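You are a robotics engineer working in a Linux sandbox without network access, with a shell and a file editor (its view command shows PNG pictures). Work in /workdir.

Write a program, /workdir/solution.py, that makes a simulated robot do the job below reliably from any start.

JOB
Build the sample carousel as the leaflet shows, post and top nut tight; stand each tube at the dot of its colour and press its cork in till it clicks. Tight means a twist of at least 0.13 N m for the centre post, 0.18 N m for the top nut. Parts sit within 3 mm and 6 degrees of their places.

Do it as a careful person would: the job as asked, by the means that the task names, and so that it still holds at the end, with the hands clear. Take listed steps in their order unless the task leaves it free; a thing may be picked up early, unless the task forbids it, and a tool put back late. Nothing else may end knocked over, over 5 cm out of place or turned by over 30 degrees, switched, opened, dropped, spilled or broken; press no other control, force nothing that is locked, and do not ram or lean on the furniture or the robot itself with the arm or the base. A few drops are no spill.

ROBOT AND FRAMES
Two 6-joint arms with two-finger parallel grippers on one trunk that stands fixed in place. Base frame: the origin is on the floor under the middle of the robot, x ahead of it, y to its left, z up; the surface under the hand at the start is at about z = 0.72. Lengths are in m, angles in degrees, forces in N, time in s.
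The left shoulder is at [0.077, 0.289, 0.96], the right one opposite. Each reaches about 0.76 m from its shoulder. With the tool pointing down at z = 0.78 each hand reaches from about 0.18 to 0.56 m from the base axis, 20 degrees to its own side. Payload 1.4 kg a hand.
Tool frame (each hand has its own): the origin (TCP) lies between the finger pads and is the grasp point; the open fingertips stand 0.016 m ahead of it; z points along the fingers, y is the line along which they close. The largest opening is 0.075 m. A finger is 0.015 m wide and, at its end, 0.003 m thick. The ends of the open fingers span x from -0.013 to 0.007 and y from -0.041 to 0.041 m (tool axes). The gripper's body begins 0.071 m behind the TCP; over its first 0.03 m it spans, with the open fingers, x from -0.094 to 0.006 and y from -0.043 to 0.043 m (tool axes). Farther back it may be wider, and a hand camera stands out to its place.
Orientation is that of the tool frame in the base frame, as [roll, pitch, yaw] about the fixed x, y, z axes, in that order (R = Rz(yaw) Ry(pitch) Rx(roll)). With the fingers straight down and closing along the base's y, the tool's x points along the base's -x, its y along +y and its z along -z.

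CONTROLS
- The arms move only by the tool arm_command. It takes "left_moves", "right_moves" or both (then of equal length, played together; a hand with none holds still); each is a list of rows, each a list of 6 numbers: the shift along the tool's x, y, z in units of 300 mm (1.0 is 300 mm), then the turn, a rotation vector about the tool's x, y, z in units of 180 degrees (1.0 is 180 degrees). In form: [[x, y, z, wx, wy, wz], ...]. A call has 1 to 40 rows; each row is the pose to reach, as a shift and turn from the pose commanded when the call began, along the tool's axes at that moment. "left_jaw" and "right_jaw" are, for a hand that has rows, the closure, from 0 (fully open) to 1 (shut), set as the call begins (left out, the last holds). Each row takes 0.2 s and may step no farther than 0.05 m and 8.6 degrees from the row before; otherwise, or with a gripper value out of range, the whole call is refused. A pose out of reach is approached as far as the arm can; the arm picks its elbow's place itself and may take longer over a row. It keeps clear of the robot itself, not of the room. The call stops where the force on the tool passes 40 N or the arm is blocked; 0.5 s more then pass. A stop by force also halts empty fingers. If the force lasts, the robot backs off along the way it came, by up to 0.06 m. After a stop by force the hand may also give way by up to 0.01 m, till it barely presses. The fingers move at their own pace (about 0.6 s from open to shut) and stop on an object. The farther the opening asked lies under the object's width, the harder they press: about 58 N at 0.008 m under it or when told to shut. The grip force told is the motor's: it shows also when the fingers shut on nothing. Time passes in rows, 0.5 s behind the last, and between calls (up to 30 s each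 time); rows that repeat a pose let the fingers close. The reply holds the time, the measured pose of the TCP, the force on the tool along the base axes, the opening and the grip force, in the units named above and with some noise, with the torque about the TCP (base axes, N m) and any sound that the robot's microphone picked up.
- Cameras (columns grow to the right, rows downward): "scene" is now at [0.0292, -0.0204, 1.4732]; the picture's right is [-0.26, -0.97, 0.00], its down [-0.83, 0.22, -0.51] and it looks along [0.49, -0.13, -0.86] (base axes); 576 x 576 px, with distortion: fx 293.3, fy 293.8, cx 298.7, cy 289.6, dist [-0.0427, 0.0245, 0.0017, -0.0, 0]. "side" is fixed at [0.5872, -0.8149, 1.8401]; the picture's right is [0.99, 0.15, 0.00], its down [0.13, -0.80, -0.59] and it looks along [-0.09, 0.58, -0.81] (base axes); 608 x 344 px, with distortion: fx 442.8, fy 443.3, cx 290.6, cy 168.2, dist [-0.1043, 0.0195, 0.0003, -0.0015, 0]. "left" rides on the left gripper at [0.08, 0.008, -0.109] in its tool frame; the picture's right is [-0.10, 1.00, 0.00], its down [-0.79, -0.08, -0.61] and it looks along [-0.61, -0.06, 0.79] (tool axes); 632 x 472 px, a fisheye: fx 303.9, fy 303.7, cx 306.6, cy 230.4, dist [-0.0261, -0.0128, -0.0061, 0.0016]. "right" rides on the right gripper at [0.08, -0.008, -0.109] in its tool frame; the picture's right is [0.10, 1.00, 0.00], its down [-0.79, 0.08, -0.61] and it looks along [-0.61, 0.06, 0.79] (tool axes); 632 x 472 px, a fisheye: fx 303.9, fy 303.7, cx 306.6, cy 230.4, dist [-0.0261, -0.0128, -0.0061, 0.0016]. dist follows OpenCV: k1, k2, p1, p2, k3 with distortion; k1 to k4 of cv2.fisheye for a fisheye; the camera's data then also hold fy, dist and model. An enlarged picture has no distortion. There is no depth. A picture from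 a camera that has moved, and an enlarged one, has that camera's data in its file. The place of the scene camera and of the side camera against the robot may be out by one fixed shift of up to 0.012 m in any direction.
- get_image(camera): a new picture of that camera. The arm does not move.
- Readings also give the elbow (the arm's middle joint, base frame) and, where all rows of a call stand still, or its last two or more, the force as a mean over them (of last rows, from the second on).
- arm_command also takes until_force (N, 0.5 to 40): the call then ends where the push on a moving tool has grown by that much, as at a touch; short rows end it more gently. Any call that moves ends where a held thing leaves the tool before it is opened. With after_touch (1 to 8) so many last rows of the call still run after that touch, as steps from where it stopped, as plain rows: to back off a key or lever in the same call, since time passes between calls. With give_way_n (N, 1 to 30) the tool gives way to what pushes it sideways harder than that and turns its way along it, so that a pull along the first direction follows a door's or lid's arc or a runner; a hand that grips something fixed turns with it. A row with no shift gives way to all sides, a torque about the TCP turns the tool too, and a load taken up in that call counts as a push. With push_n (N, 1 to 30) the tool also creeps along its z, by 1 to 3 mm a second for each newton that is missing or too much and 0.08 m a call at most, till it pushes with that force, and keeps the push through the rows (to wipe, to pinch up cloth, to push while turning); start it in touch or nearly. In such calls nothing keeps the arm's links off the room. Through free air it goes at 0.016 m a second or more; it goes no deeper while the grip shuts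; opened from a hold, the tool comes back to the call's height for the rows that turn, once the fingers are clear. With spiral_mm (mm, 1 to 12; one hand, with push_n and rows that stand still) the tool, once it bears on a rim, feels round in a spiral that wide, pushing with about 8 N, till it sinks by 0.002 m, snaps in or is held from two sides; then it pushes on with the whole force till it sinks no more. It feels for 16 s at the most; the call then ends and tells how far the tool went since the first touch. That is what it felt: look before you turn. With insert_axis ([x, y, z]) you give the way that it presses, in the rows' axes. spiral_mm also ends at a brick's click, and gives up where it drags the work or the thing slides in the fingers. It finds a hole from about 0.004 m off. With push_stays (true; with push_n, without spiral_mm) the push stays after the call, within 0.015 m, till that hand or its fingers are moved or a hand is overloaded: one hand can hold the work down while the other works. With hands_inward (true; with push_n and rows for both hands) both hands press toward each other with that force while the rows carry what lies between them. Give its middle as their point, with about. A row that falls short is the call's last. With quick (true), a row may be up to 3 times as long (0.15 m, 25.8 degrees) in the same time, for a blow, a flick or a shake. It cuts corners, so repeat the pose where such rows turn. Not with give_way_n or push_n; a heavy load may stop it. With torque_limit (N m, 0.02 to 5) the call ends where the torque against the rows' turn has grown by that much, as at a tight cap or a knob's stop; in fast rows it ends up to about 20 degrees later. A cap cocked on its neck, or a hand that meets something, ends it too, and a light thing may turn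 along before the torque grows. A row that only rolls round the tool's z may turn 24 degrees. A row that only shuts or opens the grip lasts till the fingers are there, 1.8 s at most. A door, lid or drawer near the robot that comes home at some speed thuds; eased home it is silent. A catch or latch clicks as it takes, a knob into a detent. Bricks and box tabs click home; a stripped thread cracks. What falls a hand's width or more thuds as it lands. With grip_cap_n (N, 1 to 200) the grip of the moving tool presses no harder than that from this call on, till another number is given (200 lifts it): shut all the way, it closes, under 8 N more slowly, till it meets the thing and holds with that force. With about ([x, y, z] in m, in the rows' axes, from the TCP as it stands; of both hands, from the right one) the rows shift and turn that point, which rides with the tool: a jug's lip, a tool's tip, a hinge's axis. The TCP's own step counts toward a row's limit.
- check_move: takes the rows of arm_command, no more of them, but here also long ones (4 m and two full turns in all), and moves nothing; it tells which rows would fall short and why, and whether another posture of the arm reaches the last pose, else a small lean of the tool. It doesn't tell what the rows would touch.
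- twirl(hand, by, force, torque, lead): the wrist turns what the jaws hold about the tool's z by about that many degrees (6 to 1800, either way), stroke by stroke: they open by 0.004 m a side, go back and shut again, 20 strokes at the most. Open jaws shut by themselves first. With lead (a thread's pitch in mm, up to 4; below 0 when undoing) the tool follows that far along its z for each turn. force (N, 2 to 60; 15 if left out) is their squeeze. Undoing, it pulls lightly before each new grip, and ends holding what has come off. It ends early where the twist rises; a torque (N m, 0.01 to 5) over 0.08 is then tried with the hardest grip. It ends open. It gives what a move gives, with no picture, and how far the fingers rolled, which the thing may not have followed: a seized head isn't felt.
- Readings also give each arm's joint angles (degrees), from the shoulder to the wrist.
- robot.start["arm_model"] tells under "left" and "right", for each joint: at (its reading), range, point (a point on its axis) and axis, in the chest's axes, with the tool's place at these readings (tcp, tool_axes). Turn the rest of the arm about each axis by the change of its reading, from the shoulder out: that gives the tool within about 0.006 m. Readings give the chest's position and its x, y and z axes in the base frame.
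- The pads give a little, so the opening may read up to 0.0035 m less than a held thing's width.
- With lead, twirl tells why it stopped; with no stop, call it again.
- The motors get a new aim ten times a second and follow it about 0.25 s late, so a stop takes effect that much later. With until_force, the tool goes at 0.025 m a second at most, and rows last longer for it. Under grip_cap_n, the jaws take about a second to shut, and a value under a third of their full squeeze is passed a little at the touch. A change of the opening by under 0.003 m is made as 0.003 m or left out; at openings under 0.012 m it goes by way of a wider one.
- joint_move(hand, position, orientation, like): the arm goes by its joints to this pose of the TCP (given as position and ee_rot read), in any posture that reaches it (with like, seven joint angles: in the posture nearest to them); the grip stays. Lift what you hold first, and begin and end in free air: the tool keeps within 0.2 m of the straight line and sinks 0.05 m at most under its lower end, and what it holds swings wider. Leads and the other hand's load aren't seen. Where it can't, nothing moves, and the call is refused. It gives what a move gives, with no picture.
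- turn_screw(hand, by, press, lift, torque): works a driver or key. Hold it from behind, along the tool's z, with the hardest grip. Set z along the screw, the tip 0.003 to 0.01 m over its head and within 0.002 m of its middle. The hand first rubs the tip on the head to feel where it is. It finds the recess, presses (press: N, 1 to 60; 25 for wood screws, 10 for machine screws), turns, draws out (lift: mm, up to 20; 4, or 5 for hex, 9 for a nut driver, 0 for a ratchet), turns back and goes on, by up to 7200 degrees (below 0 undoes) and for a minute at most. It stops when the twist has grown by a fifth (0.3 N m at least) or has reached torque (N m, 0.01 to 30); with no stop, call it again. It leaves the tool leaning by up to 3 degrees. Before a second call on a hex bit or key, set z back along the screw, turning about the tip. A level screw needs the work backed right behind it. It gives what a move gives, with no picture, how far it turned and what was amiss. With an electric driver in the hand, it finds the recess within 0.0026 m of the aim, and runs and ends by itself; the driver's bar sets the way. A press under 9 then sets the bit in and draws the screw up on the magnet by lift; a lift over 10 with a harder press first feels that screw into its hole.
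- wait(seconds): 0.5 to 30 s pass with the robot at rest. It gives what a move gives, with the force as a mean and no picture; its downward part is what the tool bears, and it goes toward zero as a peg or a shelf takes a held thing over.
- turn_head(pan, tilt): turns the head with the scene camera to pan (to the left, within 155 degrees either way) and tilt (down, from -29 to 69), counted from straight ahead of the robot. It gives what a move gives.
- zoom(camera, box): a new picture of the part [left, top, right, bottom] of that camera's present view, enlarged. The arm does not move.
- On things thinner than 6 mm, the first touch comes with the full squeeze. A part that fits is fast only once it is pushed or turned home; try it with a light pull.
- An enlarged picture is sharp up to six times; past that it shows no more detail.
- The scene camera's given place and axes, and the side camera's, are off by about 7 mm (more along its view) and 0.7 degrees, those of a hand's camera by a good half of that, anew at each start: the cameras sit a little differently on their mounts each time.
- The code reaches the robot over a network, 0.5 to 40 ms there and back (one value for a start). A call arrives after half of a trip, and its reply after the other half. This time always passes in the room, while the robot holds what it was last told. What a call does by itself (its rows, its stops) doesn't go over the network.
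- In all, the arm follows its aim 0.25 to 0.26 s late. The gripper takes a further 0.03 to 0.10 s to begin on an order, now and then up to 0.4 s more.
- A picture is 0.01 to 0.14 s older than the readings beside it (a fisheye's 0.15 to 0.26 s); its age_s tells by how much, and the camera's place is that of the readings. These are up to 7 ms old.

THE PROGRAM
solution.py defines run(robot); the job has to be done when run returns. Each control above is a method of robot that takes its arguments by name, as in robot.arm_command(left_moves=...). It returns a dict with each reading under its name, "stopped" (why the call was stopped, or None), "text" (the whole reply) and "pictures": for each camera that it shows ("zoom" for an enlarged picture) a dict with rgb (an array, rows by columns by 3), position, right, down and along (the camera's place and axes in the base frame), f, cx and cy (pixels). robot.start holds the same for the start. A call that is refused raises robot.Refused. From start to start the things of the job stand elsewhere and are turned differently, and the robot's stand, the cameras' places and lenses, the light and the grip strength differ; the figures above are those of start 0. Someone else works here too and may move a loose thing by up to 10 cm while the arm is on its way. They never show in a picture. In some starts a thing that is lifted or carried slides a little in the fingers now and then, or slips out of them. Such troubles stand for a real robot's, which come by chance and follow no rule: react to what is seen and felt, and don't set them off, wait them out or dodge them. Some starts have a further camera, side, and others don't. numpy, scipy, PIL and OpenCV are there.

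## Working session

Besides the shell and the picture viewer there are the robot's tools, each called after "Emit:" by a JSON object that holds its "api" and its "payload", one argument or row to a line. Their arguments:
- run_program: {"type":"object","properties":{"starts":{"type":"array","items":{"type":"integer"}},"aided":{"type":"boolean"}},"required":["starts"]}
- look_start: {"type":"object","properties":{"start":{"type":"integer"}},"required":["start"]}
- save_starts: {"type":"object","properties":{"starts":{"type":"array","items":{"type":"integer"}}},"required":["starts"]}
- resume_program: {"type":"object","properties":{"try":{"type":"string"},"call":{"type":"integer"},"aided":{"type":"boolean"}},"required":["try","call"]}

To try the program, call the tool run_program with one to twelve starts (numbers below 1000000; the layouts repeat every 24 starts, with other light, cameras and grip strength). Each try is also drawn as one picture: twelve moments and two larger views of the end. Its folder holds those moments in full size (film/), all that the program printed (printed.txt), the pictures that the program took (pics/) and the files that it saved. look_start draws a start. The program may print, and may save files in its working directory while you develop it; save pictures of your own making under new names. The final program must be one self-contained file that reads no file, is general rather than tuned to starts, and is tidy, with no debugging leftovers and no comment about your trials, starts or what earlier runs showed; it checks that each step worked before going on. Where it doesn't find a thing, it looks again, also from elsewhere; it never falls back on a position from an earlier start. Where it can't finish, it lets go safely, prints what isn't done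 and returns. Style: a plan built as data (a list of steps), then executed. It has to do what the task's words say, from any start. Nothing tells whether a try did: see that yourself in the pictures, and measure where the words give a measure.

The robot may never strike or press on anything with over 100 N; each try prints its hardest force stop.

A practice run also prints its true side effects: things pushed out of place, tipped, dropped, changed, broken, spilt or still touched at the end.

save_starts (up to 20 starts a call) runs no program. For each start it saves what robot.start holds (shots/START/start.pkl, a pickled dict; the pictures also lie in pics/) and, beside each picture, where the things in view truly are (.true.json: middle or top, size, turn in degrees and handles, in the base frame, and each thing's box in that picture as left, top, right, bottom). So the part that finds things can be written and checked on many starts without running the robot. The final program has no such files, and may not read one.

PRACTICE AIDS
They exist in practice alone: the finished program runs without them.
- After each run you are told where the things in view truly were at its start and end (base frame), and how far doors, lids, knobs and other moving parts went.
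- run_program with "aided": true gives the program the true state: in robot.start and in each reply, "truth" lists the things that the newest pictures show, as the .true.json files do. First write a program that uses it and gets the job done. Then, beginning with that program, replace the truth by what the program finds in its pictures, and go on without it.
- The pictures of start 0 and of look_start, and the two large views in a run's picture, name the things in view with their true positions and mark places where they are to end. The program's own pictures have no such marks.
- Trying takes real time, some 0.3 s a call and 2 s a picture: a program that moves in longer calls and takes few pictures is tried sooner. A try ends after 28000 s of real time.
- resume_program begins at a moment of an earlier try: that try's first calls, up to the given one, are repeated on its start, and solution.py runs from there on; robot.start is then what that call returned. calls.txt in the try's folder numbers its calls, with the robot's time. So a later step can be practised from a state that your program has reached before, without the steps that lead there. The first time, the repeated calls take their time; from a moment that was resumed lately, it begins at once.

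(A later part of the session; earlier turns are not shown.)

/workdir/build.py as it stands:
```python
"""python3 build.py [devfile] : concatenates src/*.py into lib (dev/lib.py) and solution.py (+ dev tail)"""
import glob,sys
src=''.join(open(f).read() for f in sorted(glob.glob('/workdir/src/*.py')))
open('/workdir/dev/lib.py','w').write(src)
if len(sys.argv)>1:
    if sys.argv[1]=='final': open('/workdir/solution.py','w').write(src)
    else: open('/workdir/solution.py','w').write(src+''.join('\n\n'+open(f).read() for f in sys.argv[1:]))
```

```bash
cd /workdir; cat src/40_world.py src/60_handling.py
```

```text
# ---------------------------------------------------------------------------
# What stands where, and ways for the hands that touch none of it
# ---------------------------------------------------------------------------

BOARDS_BEHIND, BOARDS_TOP = 0.135, 0.995  # the leaflet and a second board lean away behind the base
OVER_ALL = TABLE + 0.16
GRAZE = 0.004  # heights are known so well that this much room above things is counted in addition


@dataclass(eq=False)
class Thing:
    kind: str
    shape: Shape
    pose: np.ndarray
    placed: bool = False
    examined: bool = False
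    spare_grip: "Grip" = None

    @property
    def place(self):
        return self.pose[:3, 3]

    @property
    def middle(self):
        return carry(self.pose, self.shape.height / 2 * UP)

    @property
    def bottom(self):
        return self.place[2] - (0.0 if self.upright else self.shape.radius)

    @property
    def grip(self):
        return self.spare_grip or GRIPS[self.shape]

    @property
    def headroom(self):
        """How far over the grip the fingertips are well clear of the part."""
        return self.shape.height - self.grip.height + 0.03

    @property
    def upright(self):
        return self.pose[2, 2] > 0.9

    def balls(self, pose):
        """Spheres (x, y, z, radius) that stand for the part when it is carried or lies."""
        radius, height = self.shape.radius, self.shape.height
        if radius > height:
            return np.c_[carry(pose, np.r_[ring(radius - 0.003, 0.003, 20), [0.003 * UP]]), np.full(21, 0.003)]
        heights = np.linspace(radius, max(radius, height - radius), 5)
        return np.c_[carry(pose, heights[:, None] * UP), np.full(5, radius)]

    def posts(self):
        """Upright cylinders (x, y, radius, top) that enclose the part where it is."""
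        if self.upright:
            return [(*self.place[:2], radius, self.place[2] + top) for radius, _, top in self.shape.drums()]
        return [(x, y, radius + 0.001, z + radius) for x, y, z, radius in self.balls(self.pose)]

    def overlaps(self, other):
        mine, theirs = np.array(self.posts()), np.array(other.posts())
        apart = np.linalg.norm(mine[:, None, :2] - theirs[:, :2], axis=2) - mine[:, 2:3] - theirs[:, 2]
        return ((apart < -0.008) & (theirs[:, 3] > self.bottom + 0.004)).any()


@lru_cache
def gripper_balls(opening):
    """Spheres (x, y, z, radius) in the tool's frame that stand for fingers, body, wrist and camera."""
    balls = [(x, y, -0.085, 0.02) for x in (-0.012, -0.044, -0.076) for y in (-0.028, 0, 0.028)]
    balls += [(x, y, -0.072, 0.016) for x in (-0.012, -0.044, -0.076) for y in (-0.072, -0.05, 0.05, 0.072)]
    balls += [(-0.044, 0, -0.125, 0.038), (0.087, 0, -0.116, 0.02), (0.055, 0, -0.118, 0.01), (0.03, 0, -0.118, 0.01)]
    for z in (0.0145, 0.007, -0.001, -0.011, -0.024, -0.04, -0.06):
        radius = np.interp(z, FINGER_LENGTH, FINGER_THICKNESS) / 2
        for x in np.linspace(FINGER_FRONT - radius, np.interp(z, FINGER_LENGTH, FINGER_BACK) + radius, 4):
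            balls += [(x, side * (opening / 2 + radius), z, radius) for side in (-1, 1)]
    return np.array(balls)


def arm_balls(links, pose, gripper):
    """Spheres that stand for forearm, wrist motors and gripper."""
    elbow, wrist, side, roll = (T[:3, 3] for T in links[2:6])
    centres = np.r_[np.linspace(elbow, wrist, 5)[2:], [side, roll, carry(links[4], 0.07 * UP)]]
    return np.r_[np.c_[centres, [0.042] * 5 + [0.038]], np.c_[carry(pose, gripper[:, :3]), gripper[:, 3]]]


def parking(hand):
    """The read pose in which a hand waits."""
    return frame(tool_axes(-15 * hand.sign, 0), [0.22, hand.sign * 0.26, 0.98])


def route(hand, A, B):
    """Poses from A to B, swinging round the shoulder, eased at both ends; without A."""
    def coordinates(T):
        bearing = hand.bearing(T[:3, 3])
        R = about(UP, -bearing) @ T[:3, :3] @ tool_axes(0, 0)
        return np.r_[bearing, length((T[:3, 3] - hand.root)[:2]), T[2, 3],
                     Rotation.from_matrix(R).as_euler("ZYX", degrees=True)]

    def between(share):
        bearing, radius, z, *angles = a + share * (b - a)
        R = about(UP, bearing) @ Rotation.from_euler("ZYX", angles, degrees=True).as_matrix() @ tool_axes(0, 0)
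        return frame(R, np.r_[(hand.root + radius * toward(bearing))[:2], z])

    if max(gap(A, B)) < 1e-4:
        return []
    a, b = coordinates(A), coordinates(B)
    shares = np.linspace(0, 1, 9)
    coarse = [between(share) for share in shares]
    swings = np.abs(np.diff([hand.joints(pose) for pose in coarse], axis=0)).max(1).clip(0, 30)
    rows = np.cumsum([0] + [max(*np.divide(gap(P, Q), (0.04, 7.5)), swing / 10, 1e-3)
                            for P, Q, swing in zip(coarse, coarse[1:], swings)])
    pace = np.r_[0.5, np.ones(math.ceil(rows[-1]) - 1), 0.5]
    return [between(share) for share in np.interp(np.cumsum(pace) / pace.sum(), rows / rows[-1], shares)]


def overpasses(start, goal):
    """Corners for ways straight up, across and straight down, ever higher."""
    for height in np.arange(min(start[2, 3], goal[2, 3]), max(start[2, 3], goal[2, 3], 0.96) + 0.03, 0.025):
        yield [shifted(T, max(0.0, height - T[2, 3]) * UP) for T in (start, goal)]


def detours(hand, start, goal):
    """Corners for ways that swerve at random, and at last for those that begin with a return to the parking pose."""
    chance = np.random.default_rng(0)
    for _ in range(200):
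        A, B = (shifted(T, chance.uniform([-0.08, -0.08, 0], [0.05, 0.08, 0.15]) * chance.random())
                for T in (start, goal))
        across = route(hand, A, B)
        middle = shifted(across[len(across) // 2], chance.uniform([-0.12, -0.1, -0.03], [0.1, 0.1, 0.14]))
        yield [A, turned(middle, about(UP, chance.uniform(-30, 30)), middle[:3, 3]), B]
    yield from overpasses(parking(hand), goal)


class World:
    """The things on the table and the two hands, of which one is parked while the other works."""

    def __init__(self, hands):
        self.hands = hands
        self.parked_balls = {hand: arm_balls(hand.links(hand.joints(parking(hand))), parking(hand),
                                             gripper_balls(FULL_OPENING)) for hand in hands}
        self.things = []
        self.may_lie, self.misses, self.corked = {"post"}, [], set()
        self.clutter, self.bare = np.zeros((0, 4)), np.zeros((0, 2))
        self.floor, self.first_extent, self.boards = OVER_ALL, None, None
        self.directions = ring(1.0, 0, 8)[:, :2]
        self.extent = 0.6 * self.directions[:, 0] + 0.28 * np.abs(self.directions[:, 1])

    def resting(self, *ignore):
        held = [hand.load for hand in self.hands]
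        return [thing for thing in self.things if thing not in ignore and thing not in held]

    def loose(self, kind):
        return [thing for thing in self.things if thing.kind == kind and not thing.placed]

    def get(self, kind):
        for thing in self.things:
            if thing.kind == kind:
                return thing
        raise Trouble(f"the {kind} is not to be seen")

    def miss(self, thing):
        """Notes that a part is not where it was thought to be, or cannot be taken there."""
        thing.placed = thing.examined = False
        self.misses.append((thing.kind, thing.middle))

    def trust(self, thing):
        """How likely a part is at a place: less so where it has been missed, or far from where the parts began."""
        misses = sum(kind == thing.kind and length(place - thing.middle) < 0.025 for kind, place in self.misses)
        astray = (self.directions @ thing.middle[:2] - self.first_extent).max() if self.boards else 0.0
        return 0.5 ** (misses + max(0.0, astray) / 0.1)

    def outline(self):
        """How far the parts reach in each direction."""
        posts = np.array([post for thing in self.things for post in thing.posts()])
        return (posts[:, :2] @ self.directions.T + posts[:, 2:3]).max(0) + [0, 0.04] * 4

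    def fence(self, table_yaw):
        """Takes the parts' outline, along the table's edges, as the limit beyond which unknown things may stand."""
        if self.boards is None:
            self.directions = (ring(1.0, 0, 8) @ about(UP, table_yaw).T)[:, :2]
            self.first_extent = self.outline()
            base = self.directions @ self.get("base").place[:2]
            behind = np.argmin(self.first_extent - base)
            self.boards = self.directions[behind], base[behind] + BOARDS_BEHIND
        self.extent, self.floor = np.maximum(self.first_extent, self.outline()), TABLE

    def apart(self, balls, ignore=()):
        """Each sphere's distance from the things on the table."""
        posts = np.array([post for thing in self.resting(*ignore) for post in thing.posts()] + list(self.clutter))
        posts = posts.reshape(-1, 4)
        aside = np.linalg.norm(balls[:, None, :2] - posts[:, :2], axis=2) - posts[:, 2]
        above = balls[:, 2:3] - posts[:, 3] + GRAZE
        distances = np.hypot(aside.clip(0), above.clip(0)) + np.maximum(aside, above).clip(None, 0)
        return distances.min(1, initial=1.0) - balls[:, 3]

    def room(self, balls, ignore=()):
        """Each sphere's distance from the table, the things on it, the boards and, counted short, the fence."""
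        centres, radii = balls[:, :3], balls[:, 3]
        leeway = np.interp(centres[:, 2] - TABLE, [0.02, 0.08, 0.3, 0.34], [0.025, 0.06, 0.06, 0.09])
        shoulders = np.max([self.directions @ hand.root[:2] for hand in self.hands], axis=0)
        limits = np.maximum(self.extent + leeway[:, None], shoulders + 0.08)
        fence = (limits - centres[:, :2] @ self.directions.T).min(1)
        distances = [centres[:, 2] - self.floor + GRAZE, np.minimum(fence, 0.4 * fence + 0.6 * radii)]
        if self.boards:
            behind, limit = self.boards
            distances.append(np.hypot((limit - centres[:, :2] @ behind).clip(0), (centres[:, 2] - BOARDS_TOP).clip(0)))
        return np.minimum(np.min(distances, axis=0) - radii, self.apart(balls, ignore))

    def own_room(self, hand, balls, links):
        """The spheres' room from the robot itself, beyond what it insists on. It reckons that by its readings."""
        centres, others = balls[:, :3], self.parked_balls[self.other(hand)]
        shoulder, elbow = links[1][:3, 3], links[2][:3, 3]
        upper_arm = np.r_[np.linspace(hand.root - 0.06 * UP, shoulder, 5), np.linspace(shoulder, elbow, 10)]
        distances = [np.linalg.norm(centres - centres.clip(*SHOULDER_PLATE), axis=1) - 0.018,
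                     np.linalg.norm(centres[:, None] - upper_arm, axis=2).min(1) - 0.032,
                     (np.linalg.norm(centres[:, None] - others[:, :3], axis=2) - others[:, 3]).min(1) - 0.027]
        return np.min(distances - balls[:, 3])

    def clearance(self, hand, poses, opening, ignore=(), with_load=False, postures=None, slack=3.0):
        """The least room that the arm has at any of the poses; negative if one leaves its joints too little slack."""
        gripper, all_balls, least = gripper_balls(opening), [], math.inf
        for pose, joints in zip(poses, postures or map(hand.posture, poses)):
            if hand.slack(joints) < slack:
                return -1.0
            balls, links = arm_balls(hand.links(joints, hand.flaws), pose, gripper), hand.links(joints)
            if with_load and hand.load:
                balls = np.r_[balls, hand.load.balls(pose @ hand.load_pose)]
            as_read = np.c_[carry(links[-1] @ inverse(pose), balls[:, :3]), balls[:, 3]]
            least = min(least, self.own_room(hand, as_read, links))
            all_balls.append(balls)
        return float(min(least, self.room(np.concatenate(all_balls), ignore).min()))

    def other(self, hand):
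        return self.hands[self.hands[0] is hand]

    def way(self, hand, goal, opening):
        """Poses that lead to the goal as directly as is well clear of everything; or None."""
        start = hand.pose
        room = partial(self.clearance, hand, opening=opening, with_load=True)

        def no_worse_than(end):
            """A test of the leg next to one end of the way, where room may be short."""
            room_there = partial(room, slack=min(3.0, hand.slack(hand.posture(end)) - 1))
            need = min(0.002, room_there([end]) - 0.002)
            return lambda leg: not leg or room_there(leg) > need

        def ways(all_corners):
            for corners in all_corners:
                if room(corners) > 0:
                    up, *legs, down = (route(hand, A, B) for A, B in zip([start] + corners, corners + [goal]))
                    across = sum(legs, [])
                    clear = room(corners[:1] + across)
                    if clear > 0 and leaves(up) and arrives(down):
                        yield clear - 0.0001 * len(up + down), up + across + down or [goal]

        if room([goal], slack=0) < -0.01:
            return None
        leaves, arrives = no_worse_than(start), no_worse_than(goal)
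        best = best_of(ways(overpasses(start, goal)), 0.014)
        return best_of(itertools.chain([best], ways(detours(hand, start, goal))), 0.006)[1]

    def move(self, hand, goal, opening=None):
        hand.goal = goal
        for _ in range(3):
            poses = self.way(hand, goal, hand.opening if opening is None else opening)
            if poses is None:
                raise Trouble(f"no free way for the {hand.side} hand")
            hand.anchor()
            hand.play([hand.to_read(pose) for pose in poses], opening)
            hand.come_to_rest()
            distance, angle = gap(hand.pose, goal)
            if distance < 0.015 and angle < 4:
                return
        raise Trouble(f"the {hand.side} hand does not get where it should")

    def park(self, hand):
        if gap(hand.read, parking(hand))[0] > 0.02:
            self.move(hand, parking(hand) @ hand.distortion(parking(hand)))

    def travel(self, hand, goal, opening=None):
        self.park(self.other(hand))
        self.move(hand, goal, opening)


def viewpoint(hand, target, axes, distance, off_axis=12.0):
    """The tool's pose from which its camera sees the target at a distance, off_axis degrees from the fingers' way."""
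    sight = axes @ about([0, 1, 0], -off_axis) @ UP
    return frame(axes, target - distance * sight - axes @ hand.eye[:3, 3])


# ---------------------------------------------------------------------------
# Choosing grips
# ---------------------------------------------------------------------------

LEANS = (0, 8, 16, 24, 32, 40, 48, 52, 56, 60, 64, 68, 72, 76, 84, 92, 100, 110, 120,
         -8, -16, -24, -32, -40, -44, -48, -52, -60, -68, -76, -84, -92, -100, -110, -120)
WORKING_LEANS = (0, 8, 16, 24, 32, 40)
GOOD_HOLD = 15


@dataclass(frozen=True)
class Grip:
    """A point of the pads, `ahead` of the TCP, meets the part's axis at `height`, where the part is `width` wide.

    The fingers come to it with `play` between them, and need so much `room` around them.
    """

    height: float
    ahead: float
    width: float
    force: float
    play: float = 0.011
    room: float = 0.003

    @property
    def opening(self):
        return self.width + self.play

    def pose(self, part, azimuth, lean):
        """The tool's pose on a part; azimuth and lean count in the part's frame."""
        axes = tool_axes(azimuth, lean)
        return part @ frame(axes, self.height * UP - self.ahead * axes[:, 2])


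GRIPS = {POST: Grip(0.040, 0.009, 0.022, 40), DISC: Grip(0.015, 0.009, 0.0225, 40), NUT: Grip(0.0235, 0.005, 0.030, 34),
         TUBE: Grip(0.079, 0.009, 0.025, 45), CORK: Grip(0.019, 0.005, 0.030, 40)}
SPARE_GRIPS = {POST: [{}, {"height": 0.01}, {"height": 0.07, "width": 0.006, "force": 55}],
               TUBE: [{"height": height} for height in (0.087, 0.068, 0.048, 0.028, 0.01)]}


@dataclass(frozen=True)
class Hold:
    hand: Hand
    lean: float
    azimuth: float
    mark: float


def comfort(world, hand, thing, pose, lift=0.0):
    """A mark for a tool pose on a part, from the room around it and in the joints; -inf if it will not do."""
    if pose[2, 2] > -0.2 or hand.slack(hand.joints(pose)) < -5:
        return -math.inf
    poses = [pose, raised(pose, max(lift, thing.headroom))]
    postures = [hand.posture(at) for at in poses]
    slack = min(map(hand.slack, postures))
    room = world.clearance(hand, poses, thing.grip.opening, [thing], postures=postures) if slack > 4 else 0.0
    if room < thing.grip.room:
        return -math.inf
    joints = postures[0]
    wrist_play = math.exp(-((180 - joints[1:4].sum()) / 8) ** 2)  # a wrist that hangs straight down is loose
    return (min(room, 0.012) * 1000 + min(slack, 15) / 2 - abs(joints[5]) / 30 + 12 * (-pose[2, 2] - 1)
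            - 3 * wrist_play - 10 * hand.snagged(pose))


def best_hold(world, hand, thing, pose, lean, lift=0.0):
    """The best way for a hand to hold a part that is at a pose, with a given lean."""
    azimuths = heading(-pose[2]) + np.arange(0, 360, 10)
    marks = [comfort(world, hand, thing, thing.grip.pose(pose, azimuth, lean), lift) for azimuth in azimuths]
    return Hold(hand, lean, azimuths[np.argmax(marks)], max(marks))


class Station:
    """A pose at which a part is taken or left."""

    def __init__(self, world, thing, pose, leans=LEANS, lift=0.0):
        self.world, self.pose, self.leans = world, pose, leans
        self.hold = lru_cache(None)(lambda hand, lean: best_hold(world, hand, thing, pose, lean, lift))

    def link(self, other):
        """A good hold here that also serves at the other station, with the worse of both marks."""
        best = Hold(None, 0, 0, -math.inf)
        for lean, hand in itertools.product(self.leans, self.world.hands):
            if best.mark < GOOD_HOLD and lean in other.leans:
                hold = self.hold(hand, lean)
                if hold.mark > best.mark and other.hold(hand, lean).mark > best.mark:
                    best = replace(hold, mark=min(hold.mark, other.hold(hand, lean).mark))
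        return best


def free_spots(world, thing):
    """Places on the bare table with room for the part, the roomiest first."""
    points = np.c_[world.bare, np.full(len(world.bare), TABLE + 0.02)][world.bare[:, 0] > CLEAR_OF_PLATE]
    room = world.apart(np.c_[points, np.zeros(len(points))], [thing]) - thing.shape.radius
    spots = []
    for i in np.argsort(-room):
        if room[i] > 0.014 and all(length(points[i] - spot) > 0.03 for spot in spots):
            spots.append(points[i])
    return [np.r_[spot[:2], TABLE] for spot in spots]


def next_move(world, thing, seat):
    """How to take a part, and to which station: its seat, else one on a way there of two or three moves, else None."""
    here = Station(world, thing, thing.pose)
    direct = here.link(seat)
    if direct.mark > 4:
        return direct, seat
    kind, spots = KINDS[thing.kind], free_spots(world, thing)
    standing = [Station(world, thing, resting_poses(kind, spot)[0]) for spot in spots]

    def onward(start):
        marks = ((min(start.link(then).mark, seat.link(then).mark), then) for then in standing if seat.link(then).hand)
        return best_of(marks, 9)

    lying = (Station(world, thing, pose) for spot in spots[:9] for pose in resting_poses(kind, spot, 30)[1:]
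             if world.apart(thing.balls(pose), [thing]).min() > 0.015)

    def options():
        yield direct.mark + 3, seat
        yield onward(here)
        for via in standing[:9] if thing.upright else lying:
            if here.link(via).hand:
                yield min(here.link(via).mark, onward(via)[0]) - 2, via

    station = best_of(options(), min(4.0, here.link(here).mark - 2))[1]
    return station and here.link(station), station


# ---------------------------------------------------------------------------
# Taking a part, and putting it down
# ---------------------------------------------------------------------------

def load_pose(hand):
    return hand.pose @ hand.load_pose


def lean_on_load(hand):
    return math.degrees(math.atan2(-hand.load_pose[0, 2], -hand.load_pose[2, 2]))


def carrying(hand, goal, azimuth):
    """The tool's pose in which the load has its foot at the goal and stands along its axis."""
    axes = tool_axes(azimuth, lean_on_load(hand))
    axes = aligning(axes @ hand.load_pose[:3, 2], UP) @ axes
    return goal @ frame(axes, -axes @ hand.load_pose[:3, 3])


def see_load(hand):
    """Measures how the load sits in the fingers, where it may have slid or swung."""
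    shape, held = hand.load.shape, hand.load_pose
    view = hand.look(np.r_[shape.hull(load_pose(hand), 0.006), shape.hull(shifted(load_pose(hand), -0.015 * UP))])
    if not hand.holds:
        raise Trouble(f"the {hand.load.kind} has slipped out of the fingers")
    down, pivot = -view.tool[2, :3] * [1, 0, 1], hand.load.grip.ahead * UP
    guesses = [view.tool @ turned(shifted(held, slide * down), about([0, 1, 0], swing), pivot)
               for swing in (0, -7, 7, -14, 14) for slide in (0, -0.004, 0.004, 0.008, 0.012, 0.016, 0.02)]
    doubt = [0.002] * 3 + [0.03, 0.03, 0.05 if shape is DISC else 1e-6]
    pose, share = sight(shape, guesses, view, 0.004, lambda _: doubt)
    if share < 0.45:
        middle = carry(pose, shape.height / 2 * UP)
        away = unit(middle - view.camera[:3, 3])
        guesses = [shifted(turned(pose, about(view.tool[:3, 1], swing), middle), depth * away)
                   for swing in range(-4, 5, 2) for depth in np.arange(-0.008, 0.009, 0.002)]
        pose, share = sight(shape, [pose] + guesses, view, 0.003, lambda _: doubt)
    if share < 0.22:
        raise Unseen(hand.load)
    hand.load_pose = inverse(view.tool) @ pose


def reach_down(hand, pose):
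    """Lowers the open fingers from over a part to their grip on it."""
    hand.anchor()
    hand.follow([raised(pose, hand.pose[2, 3] - pose[2, 3] - 0.008), raised(pose, 0.006)])
    if gap(hand.pose, hand.goal)[0] > 0.011:
        raise Trouble(f"something holds the {hand.side} hand back")
    hand.slide(pose, 0.003)
    hand.settle(pose, 0.0015)


def close_on(hand, thing):
    hand.jaws(0, grip_cap_n=thing.grip.force)
    if not -0.004 < hand.opening - thing.grip.width < 0.002:
        raise Trouble(f"the fingers missed the {thing.kind}")


def let_go(hand):
    """Opens the fingers and takes them straight up off the part."""
    thing, hand.load = hand.load, None
    hand.jaws(thing.grip.opening)
    hand.rise(thing.headroom)


def lift_clear(world, hand, least=0.0):
    """Raises the hand straight up until its load is clear of what it stood in; else leaves the load there."""
    def room(height):
        return world.apart(hand.load.balls(shifted(load_pose(hand), height * UP))).min()

    start, thing = hand.pose, hand.load
    with suppress(Stopped):
        hand.rise(next((height for height in np.arange(least, 0.1, 0.01) if room(height - 0.012) > 0.003), 0.1))
    if room(0) < 0.001:
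        if hand.holds:
            hand.slide(start, 0.005)
        thing.pose = load_pose(hand)
        let_go(hand)
        raise Trouble(f"the {thing.kind} does not come free")


def hover(world, thing, hold):
    """Takes the open fingers over a part."""
    pose = thing.grip.pose(thing.pose, hold.azimuth, hold.lean)
    world.travel(hold.hand, raised(pose, thing.headroom), thing.grip.opening)


def grasp(world, thing, hold, seen):
    """Closes the hovering hand on a part that it has seen at a pose."""
    hand = hold.hand
    try:
        reach_down(hand, thing.grip.pose(seen, hold.azimuth, hold.lean))
        close_on(hand, thing)
    except Trouble:
        world.miss(thing)
        raise
    hand.load, hand.load_pose, hand.clicked = thing, inverse(hand.pose) @ seen, False


def pick(world, thing, hold):
    """Takes a part and lifts it; False if a closer look shows that the hold does not serve."""
    hand = hold.hand
    hover(world, thing, hold)
    seen = recognise(world, thing, [thing.pose], hand)
    pose = thing.grip.pose(thing.pose, hold.azimuth, hold.lean)
    if gap(hand.pose, pose)[1] > 25 or comfort(world, hand, thing, pose) == -math.inf:
        return False
    grasp(world, thing, hold, seen)
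    lift_clear(world, hand, 0.04)
    see_load(hand)
    lift_clear(world, hand)
    return True


def put_down(world, hand, goal, azimuth):
    """Leaves the load on the table."""
    world.travel(hand, shifted(carrying(hand, goal, azimuth), 0.03 * UP))
    with suppress(Unseen):
        see_load(hand)
    pose = carrying(hand, goal, azimuth)
    hand.slide(shifted(pose, 0.01 * UP))
    hand.anchor()
    hand.follow([pose], 4.5, 0.004)
    hand.follow([shifted(pose, (hand.pose[2, 3] - pose[2, 3]) * UP)], 1)
    left = load_pose(hand)
    hand.load.pose = frame(aligning(left[:3, 2], goal[:3, 2]) @ left[:3, :3], np.r_[left[:2, 3], goal[2, 3]])
    let_go(hand)


def set_aside(world, hand):
    """Puts the load down wherever there is room, standing if that can be."""
    lift_clear(world, hand, 0.01)
    thing = hand.load
    poses = [pose for spot in free_spots(world, thing) for pose in resting_poses(KINDS[thing.kind], spot, 45)]
    options = ((best_hold(world, hand, thing, pose, lean_on_load(hand)), pose)
               for pose in sorted(poses, key=lambda pose: pose[2, 2] < 0.5))
    within_reach = itertools.islice((option for option in options if option[0].mark > -math.inf), 25)
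    for hold, pose in sorted(within_reach, key=lambda option: -option[0].mark - 20 * option[1][2, 2])[:8]:
        if world.way(hand, shifted(carrying(hand, pose, hold.azimuth), 0.03 * UP), hand.opening):
            return put_down(world, hand, pose, hold.azimuth)
    raise Trouble(f"there is no room to put the {thing.kind} down")


def relay(world, thing, hold, station):
    if pick(world, thing, hold):
        put_down(world, hold.hand, station.pose, station.hold(hold.hand, hold.lean).azimuth)


def pull_out(world, thing):
    """Takes a part that is hemmed in wherever barely open fingers get at it, and puts it down in the open."""
    def options():
        by_the_top = [{"height": min(GRIPS[thing.shape].height + 0.002, thing.shape.height - 0.003), "ahead": 0.012}]
        for changes in by_the_top if thing.upright else SPARE_GRIPS.get(thing.shape, [{}]):
            thing.spare_grip = replace(GRIPS[thing.shape], play=0.007, room=0.0005, **changes)
            here = Station(world, thing, thing.pose, [lean for lean in LEANS if thing.upright or 52 <= abs(lean) <= 100])
            yield here.link(here).mark, (here.link(here), thing.spare_grip)

    best = best_of(options(), GOOD_HOLD)[1]
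    if best is None:
        world.miss(thing)
        raise Trouble(f"no grip takes the {thing.kind} toward its place")
    hold, thing.spare_grip = best
    if pick(world, thing, hold):
        set_aside(world, hold.hand)


def fetch(world, thing, seat):
    """Takes a part in a grip that serves at its seat, by way of other places if need be; tells the hold there."""
    if thing.kind in world.may_lie and not thing.examined:
        examine(world, thing)
    for _ in range(8):
        thing.spare_grip = None
        final = Station(world, thing, seat.pose(world), WORKING_LEANS, seat.lift)
        hold, station = next_move(world, thing, final)
        if station is None:
            pull_out(world, thing)
        elif station is not final:
            relay(world, thing, hold, station)
        elif pick(world, thing, hold):
            return final.hold(hold.hand, hold.lean)
    raise Trouble(f"the {thing.kind} does not get to its place")


def hemmed_in(world, cork, pose):
    """Whether a cork at a pose would be hard to take once the tubes stand in the carousel."""
    later = copy.copy(world)
    later.things = [thing for thing in world.things if thing.shape is CORK]
    later.things.append(Thing("carousel", FINISHED_CAROUSEL, world.get("base").pose))
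    station = Station(later, cork, pose)
    return station.link(station).mark < 6


def make_room(world):
    """Moves the corks that the finished carousel would hem in to roomier places."""
    for cork in world.loose("cork"):
        if hemmed_in(world, cork, cork.pose):
            here = Station(world, cork, cork.pose)
            stations = (Station(world, cork, resting_poses(KINDS["cork"], spot)[0]) for spot in free_spots(world, cork))
            _, station = best_of(((here.link(there).mark, there) for there in stations
                                  if not hemmed_in(world, cork, there.pose)), 9)
            if station:
                relay(world, cork, here.link(station), station)
```

```bash
cd /workdir; cat src/80_plan.py; cat dev/t108.py dev/t109.py; cat dev/plate.py; nproc
```

```text
# ---------------------------------------------------------------------------
# The plan
# ---------------------------------------------------------------------------

PATIENCE = 8  # failures in a row


@dataclass(frozen=True)
class Step:
    """Steps of one stage may be done in any order."""

    stage: int
    text: str
    part: str
    action: callable
    onto: str = "base"


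PLAN = [Step(0, "find the parts", "base", get_to_know),
        Step(1, "make room around the base", "cork", make_room),
        Step(2, "stand the post on the base's stud", "post", partial(set_in_place, kind="post")),
        Step(3, "tighten the post", "post", partial(tighten, kind="post", twist=0.24)),
        Step(4, "slide the disc onto the post", "disc", partial(set_in_place, kind="disc")),
        Step(5, "set the top nut on the post", "nut", partial(set_in_place, kind="nut")),
        Step(6, "tighten the top nut", "nut", partial(tighten, kind="nut", twist=0.28)),
        *[Step(7, f"stand the {tube} at its dot", tube, partial(set_in_place, kind=tube)) for tube in TUBES],
        *[Step(8, f"press a cork into the {tube}", "cork", partial(press_cork, tube=tube), tube) for tube in TUBES]]


def next_step(world, steps, failures):
    """Of the earliest stage, the step with the nearest part and the farthest place, as the arm has the most room then.

    One that keeps failing lets the others go first.
    """
    def distance(kind):
        return min((length(thing.place - hand.root) for thing in world.things for hand in world.hands
                    if thing.kind == kind), default=0)

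    return min(steps, key=lambda step: (step.stage, failures[step] // 2, distance(step.part), -distance(step.onto)))


def seat_under(world, hand):
    """The seat for the hand's load that this is in or over, or None."""
    seats = CORK_SEATS.values() if hand.load.shape is CORK else [SEATS[hand.load.kind]]
    return next((seat for seat in seats if length((load_pose(hand) - seat.pose(world))[:2, 3]) < 0.015), None)


def give_up_load(world, hand):
    """A load that is in its seat stays there, any other goes onto the table.

    One that has left the fingers over its seat may have fallen into it; any other has to be searched for.
    """
    thing, seat = hand.load, seat_under(world, hand)
    if hand.holds and not (seat and seat.has(world, load_pose(hand))):
        set_aside(world, hand)
    elif seat:
        thing.pose = seat.pose(world)
    else:
        world.things.remove(thing)


def withdraw(world, hand):
    """Parks a hand, empty and open."""
    if hand.load is None and gap(hand.read, parking(hand))[0] < 0.02:
        return
    with suppress(Stopped):
        hand.pause()
    if hand.load and not hand.load.placed:
        give_up_load(world, hand)
    hand.load = None
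    hand.jaws(max(hand.opening + 0.008, 0.036))
    hand.rise(max(0.0, OVER_ALL - hand.pose[2, 3]))
    world.park(hand)


def recover(world, step, attempt):
    """After a failed step: frees the hands and looks at the whole table again."""
    world.may_lie.add(step.part)
    for hand in world.hands:
        withdraw(world, hand)
    if world.things:
        look_again(world, (0.0, 0.05, -0.04)[attempt % 3])


def execute(world, plan, troubles):
    """Works off a plan, and tells the steps that are not done."""
    steps, failures = list(plan), dict.fromkeys(plan, 0)
    step, in_a_row = None, 0
    while steps and in_a_row < PATIENCE:
        try:
            if in_a_row:
                recover(world, step, sum(failures.values()))
            step = next_step(world, steps, failures)
            step.action(world)
        except troubles as trouble:
            print(f"trouble with '{step.text}': {trouble}")
            failures[step] += 1
            in_a_row += 1
            for hand in world.hands:
                hand.snags.append(hand.goal)
        else:
            print("done:", step.text)
            steps.remove(step)
            in_a_row = 0
    return steps


def run(robot):
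    world = World([Hand(robot, side) for side in ("left", "right")])
    troubles = (Trouble, robot.Refused, ValueError)
    undone = execute(world, PLAN, troubles)
    for hand in world.hands:
        try:
            withdraw(world, hand)
        except troubles as trouble:
            print(f"the {hand.side} hand stays where it is: {trouble}")
    for step in undone:
        print("not done:", step.text)
"""survey on the look-again views of run 040"""
from t105 import *
ns=[(n,0) for n in (231,234,237,240,244,247,250)]+[(n,1) for n in (255,259,262,265,268,271)]
import glob
fs=sorted(glob.glob(P+'2[0-9][0-9]_left.png')+glob.glob(P+'2[0-9][0-9]_right.png')); print([f[-13:] for f in fs])
views=[V(int(f.split('/')[-1][:3]),W.hands['right' in f[-10:]]) for f in fs]
W.may_lie|={'cork','disc'}
S=Survey(views,W.get('base').pose); built=[t for t in W.things if t.placed]; t0=time.time()
o=sorted(S.options('cork',True,built),key=lambda o:-o[0]); print([(round(m,2),round(W.trust(t),2),(t.place*1e3).round().astype(int).tolist()) for m,t in o[:14]],time.time()-t0)
print([(round(m,2),(t.place*1e3).round().astype(int).tolist()) for m,t in S.options('disc',True,built)])
lk=S.likeness(KINDS['cork'],S.plan.points(TABLE+.02)); cv2.imwrite('/tmp/lk.png',cv2.resize((255*lk.clip(0,1)).astype(np.uint8)[::-1,::-1],None,fx=2.5,fy=2.5))
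from t105 import *
import glob
fs=sorted(glob.glob(P+'2[0-9][0-9]_left.png')+glob.glob(P+'2[0-9][0-9]_right.png'))
views=[V(int(f.split('/')[-1][:3]),W.hands['right' in f[-10:]]) for f in fs]
S=Survey(views,W.get('base').pose); built=[t for t in W.things if t.placed]; K=KINDS['cork']
print([(p[:2]*1e3).round().astype(int).tolist() for p in S.candidates(K,TABLE,K.middle,built)])
for x in (.13,.14,.15,.16):
    l,s=S.likenesses(K,np.array([[x,-.072,.74]])); print(x,[round(float(a),2) if b else None for a,b in zip(l[:,0],s[:,0])])
m,p=S.judge(K,resting_poses(K,np.array([.145,-.072,.72])),built); print(m,p[:3,3])
lk=S.likeness(K,S.plan.points(TABLE+.02)); cv2.imwrite('/tmp/lk.png',cv2.resize((255*lk.clip(0,1)).astype(np.uint8)[::-1,::-1],None,fx=2.5,fy=2.5))
def stow(W,t,xy):
    """test set-up: the robot itself puts a part under the plate"""
    t.spare_grip=replace(GRIPS[t.shape],play=.007,room=.0005,ahead=.012,height=min(GRIPS[t.shape].height+.002,t.shape.height-.003))
    goal=frame(p=[*xy,TABLE]); W.extent=W.extent+.03
    here,there=Station(W,t,t.pose,(-40,-44)),Station(W,t,goal,(-40,-44)); hold=here.link(there); say('stow',t.kind,t.place,hold.lean,hold.mark)
    t.spare_grip=replace(t.spare_grip,room=-.004); assert pick(W,t,hold); h=hold.hand; az=there.hold(h,hold.lean).azimuth; P=carrying(h,goal,az)
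    W.travel(h,raised(P,.03)); h.anchor(); h.follow([raised(P,.01),shifted(P,.003*UP)],0,.005); h.follow([P],3,.004); h.follow([P],0)
    t.pose=goal; let_go(h); t.spare_grip=None; W.extent=W.extent-.03
def run(robot):
    W,todo=begin(robot)
    try:
        if todo is None:
            get_to_know(W); save(W,'known',[])
        if not todo:
            c=min(W.loose('cork'),key=lambda t:t.place[0]); d=W.get('disc')
            (W.get('post').placed or set_in_place(W,'post')); save(W,'post',[]); stow(W,d,(.142,-.22)); stow(W,c,(.135,-.07))
            for t in (c,d): t.examined=False
            for h in W.hands: withdraw(W,h)
            save(W,'stowed',['x'])
        W.may_lie|={'cork','disc'}; look_again(W,0); save(W,'seen',['x'])
        for t in (min(W.loose('cork'),key=lambda t:t.place[0]),W.get('disc')):
            fetch(W,t,CORK_SEATS['red tube'] if t.shape is CORK else SEATS['disc'])
            for h in W.hands: withdraw(W,h)
        print('left:','ok')
    except Exception:
        traceback.print_exc(file=LOG); print('left:','crash',traceback.format_exc())
2
```

```bash
cd /workdir; python3 build.py >/dev/null; cd dev; time python3 t109.py; time python3 t108.py; cat t105.py; sed -n 1,99p ../src/15_view.py
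```

```text
[('bas', [454, -19]), ('pos', [454, -18]), ('cor', [297, 9]), ('cor', [296, 100]), ('cor', [223, 0]), ('cor', [354, 74]), ('nut', [302, -82]), ('cor', [472, 235]), ('cor', [434, 187]), ('dis', [143, -221]), ('cor', [685, 197])]
[[300, 9], [357, 72], [435, 186], [225, 0], [474, 234], [297, 99], [543, 96], [585, 141], [687, 186], [609, 111], [567, 63], [282, -399], [153, -165], [162, -258], [789, -342], [165, -222], [192, -177], [621, 180]]
0.13 [None, None, None, None, None, None, None, None, None, None, None, None, None]
0.14 [None, None, None, None, None, 0.05, None, None, None, None, 0.07, 0.03, None]
0.15 [0.01, None, None, None, None, 0.41, None, 0.01, None, None, 0.68, 0.23, 0.43]
0.16 [0.01, None, None, None, None, 0.58, 0.71, 0.03, None, None, 0.71, 0.65, 0.5]
0.20275503864660616 [ 0.1484 -0.0736  0.7214]
[('bas', [454, -19]), ('pos', [454, -18]), ('cor', [297, 9]), ('cor', [296, 100]), ('cor', [223, 0]), ('cor', [354, 74]), ('nut', [302, -82]), ('cor', [472, 235]), ('cor', [434, 187]), ('dis', [143, -221]), ('cor', [685, 197])]
['/231_left.png', '/234_left.png', '/237_left.png', '/240_left.png', '/244_left.png', '/247_left.png', '/250_left.png', '255_right.png', '259_right.png', '262_right.png', '265_right.png', '268_right.png', '271_right.png']
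[(np.float64(0.74), 1.0, [297, 9, 722]), (np.float64(0.71), 1.0, [296, 100, 721]), (np.float64(0.71), 1.0, [223, 0, 720]), (np.float64(0.67), 1.0, [354, 74, 720]), (np.float64(0.64), 1.0, [472, 235, 720]), (np.float64(0.64), 1.0, [434, 187, 720]), (np.float64(0.29), 1.0, [225, -14, 736]), (np.float64(0.27), 1.0, [420, 188, 735]), (np.float64(0.27), 1.0, [685, 197, 737]), (np.float64(0.26), 1.0, [342, 82, 736]), (np.float64(0.26), 1.0, [288, -1, 736]), (np.float64(0.25), 1.0, [564, 70, 722]), (np.float64(0.25), 1.0, [301, 88, 736]), (np.float64(0.23), 1.0, [484, 231, 737])] 111.98998475074768
[(np.float64(0.11), [629, 88, 720]), (np.float64(0.46), [143, -221, 721]), (np.float64(0.07), [702, 209, 722]), (np.float64(0.05), [226, -543, 720]), (np.float64(0.03), [859, -367, 720]), (np.float64(0.02), [626, 547, 720])]
from t46 import *
from t92 import pic
W=state('../runs/040_start148/st/0239_seen.pkl'); print([(u.kind[:3],(u.place[:2]*1e3).round().astype(int).tolist()) for u in W.things if u.shape is not TUBE])
P='../runs/040_start148/pics/'; ims=[]
def V(n,h,k=None):
    v=pic(P+'%03d_%s.png'%(n,k or h.side)); v.read=v.told@inverse(h.mount); v.opening=.075; h.locate(v); return v
if __name__=='__main__':
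  for n,h in ((247,0),(250,0),(265,1),(268,1),(271,1)):
    v=V(n,W.hands[h]); im=(255*(v.rgb[...,::-1]/255)**.6).astype(np.uint8).copy(); print(v.camera[:3,3].round(3),v.told[:3,3])
    for z,c in ((.815,(0,255,0)),(.85,(0,0,255))):
        for u in v.project(np.c_[np.full(40,.145),np.linspace(-.425,.425,40),np.full(40,z)]): cv2.circle(im,tuple(u.round().astype(int).tolist()),1,c,-1)
    cv2.imwrite('/tmp/p%d.png'%n,im)


# ---------------------------------------------------------------------------
# Pictures
# ---------------------------------------------------------------------------

class View:
    """A picture with its lens. `told` is the camera pose that came with it, `camera` the best estimate."""

    def __init__(self, picture, source):
        self.source = source
        self.rgb = np.ascontiguousarray(picture["rgb"], np.uint8)
        self.size = np.array(self.rgb.shape[1::-1])
        self.focal = np.array([picture["f"], picture.get("fy", picture["f"])], float)
        self.centre = np.array([picture["cx"], picture["cy"]], float)
        self.model = picture.get("model")
        self.dist = np.array(picture.get("dist", np.zeros(5)), float)
        axes = np.c_[picture["right"], picture["down"], picture["along"]]
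        self.told = frame(Rotation.from_matrix(axes).as_matrix(), picture["position"])
        self.camera = self.told
        self.read = self.tool = self.opening = self.blind = None
        self.smoothed, self.edge_fields = {}, {}

    def pixels(self, points):
        """Pixels of points given in the camera's frame."""
        k = self.dist
        xy = points[..., :2] / np.maximum(points[..., 2:], 1e-6)
        if self.model == "fisheye":
            off_axis = np.linalg.norm(points[..., :2], axis=-1, keepdims=True) + 1e-12
            angle = np.minimum(np.arctan2(off_axis, points[..., 2:]), 1.3)
            xy = points[..., :2] / off_axis * angle * np.polyval([k[3], k[2], k[1], k[0], 1], angle ** 2)
        elif self.model:
            xy = xy * np.polyval([k[4], k[1], k[0], 1], np.minimum((xy ** 2).sum(-1, keepdims=True), 4))
        return xy * self.focal + self.centre

    def project(self, points):
        return self.pixels(carry(inverse(self.camera), points))

    def rays(self, pixels):
        """Unit directions, in the camera's frame, through the pixels."""
        xy = ((np.asarray(pixels, float) - self.centre) / self.focal).reshape(-1, 1, 2)
        if self.model == "fisheye":
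            xy = cv2.fisheye.undistortPoints(xy, np.eye(3), self.dist)
        elif self.model:
            xy = cv2.undistortPoints(xy, np.eye(3), self.dist)
        return unit(np.c_[xy.reshape(-1, 2), np.ones(len(xy))])

    def shows(self, pixels, border=0):
        inside = ((pixels >= border) & (pixels <= self.size - 1 - border)).all(-1)
        if self.blind is not None:
            inside &= sample(self.blind, pixels) < 0.5
        return inside

    def box_around(self, points):
        """A square box in the picture around points given in the camera's frame."""
        pixels = np.clip(self.pixels(points), 0, self.size)
        low, high = pixels.min(0), pixels.max(0)
        half = np.clip((high - low).max() / 2, 55, self.size.min() / 2)
        middle = np.clip((low + high) / 2, half, self.size - half)
        return [int(round(v)) for v in np.r_[middle - half, middle + half]]

    def smooth(self, sigma=1.0):
        if sigma not in self.smoothed:
            self.smoothed[sigma] = cv2.GaussianBlur(self.rgb.astype(np.float32), (0, 0), sigma)
        return self.smoothed[sigma]

    def edges(self, sigma):
        """Per pixel, the doubled angle of the edge's normal, as a vector that is short where the edge is faint."""
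        if sigma not in self.edge_fields:
            image = self.smooth(sigma)
            gx, gy = (cv2.Sobel(image, cv2.CV_32F, *order, scale=1 / 8) for order in ((1, 0), (0, 1)))
            xx, yy, xy = (gx * gx).sum(2), (gy * gy).sum(2), (gx * gy).sum(2)
            self.edge_fields[sigma] = np.dstack([xx - yy, 2 * xy]) / (xx + yy + (3 / sigma) ** 2)[..., None]
        return self.edge_fields[sigma]


def sample(image, pixels):
    """Interpolated values of an image at an array of pixels of any shape."""
    flat = np.clip(np.reshape(pixels, (-1, 2)), -9, 9999).astype(np.float32)
    grid = np.resize(flat, (len(flat) // 1024 + 1, 1024, 2))
    values = cv2.remap(image, grid[..., 0], grid[..., 1], cv2.INTER_LINEAR, borderMode=cv2.BORDER_REPLICATE)
    return values.reshape(-1, *image.shape[2:])[:len(flat)].reshape(pixels.shape[:-1] + image.shape[2:])


def hue_saturation(rgb):
    hsv = cv2.cvtColor(np.asarray(rgb, np.float32).reshape(-1, 1, 3), cv2.COLOR_RGB2HSV).reshape(np.shape(rgb))
    return hsv[..., 0], hsv[..., 1]


def peaks(score, radius, floor):
    """Row and column of the local maxima of a map, best first."""
    score = np.asarray(score, np.float32)
    disc = cv2.getStructuringElement(cv2.MORPH_ELLIPSE, (2 * radius + 1, 2 * radius + 1))
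    cells = np.argwhere((score >= cv2.dilate(score, disc)) & (score > floor))
    found = []
    for cell in cells[np.argsort(-score[tuple(cells.T)])]:
        if all(length(cell - other) > radius for other in found):
            found.append(cell)
    return np.array(found, int).reshape(-1, 2)
real	0m2.791s
user	0m2.786s
sys	0m0.190s

real	2m2.378s
user	2m1.559s
sys	0m2.042s
```

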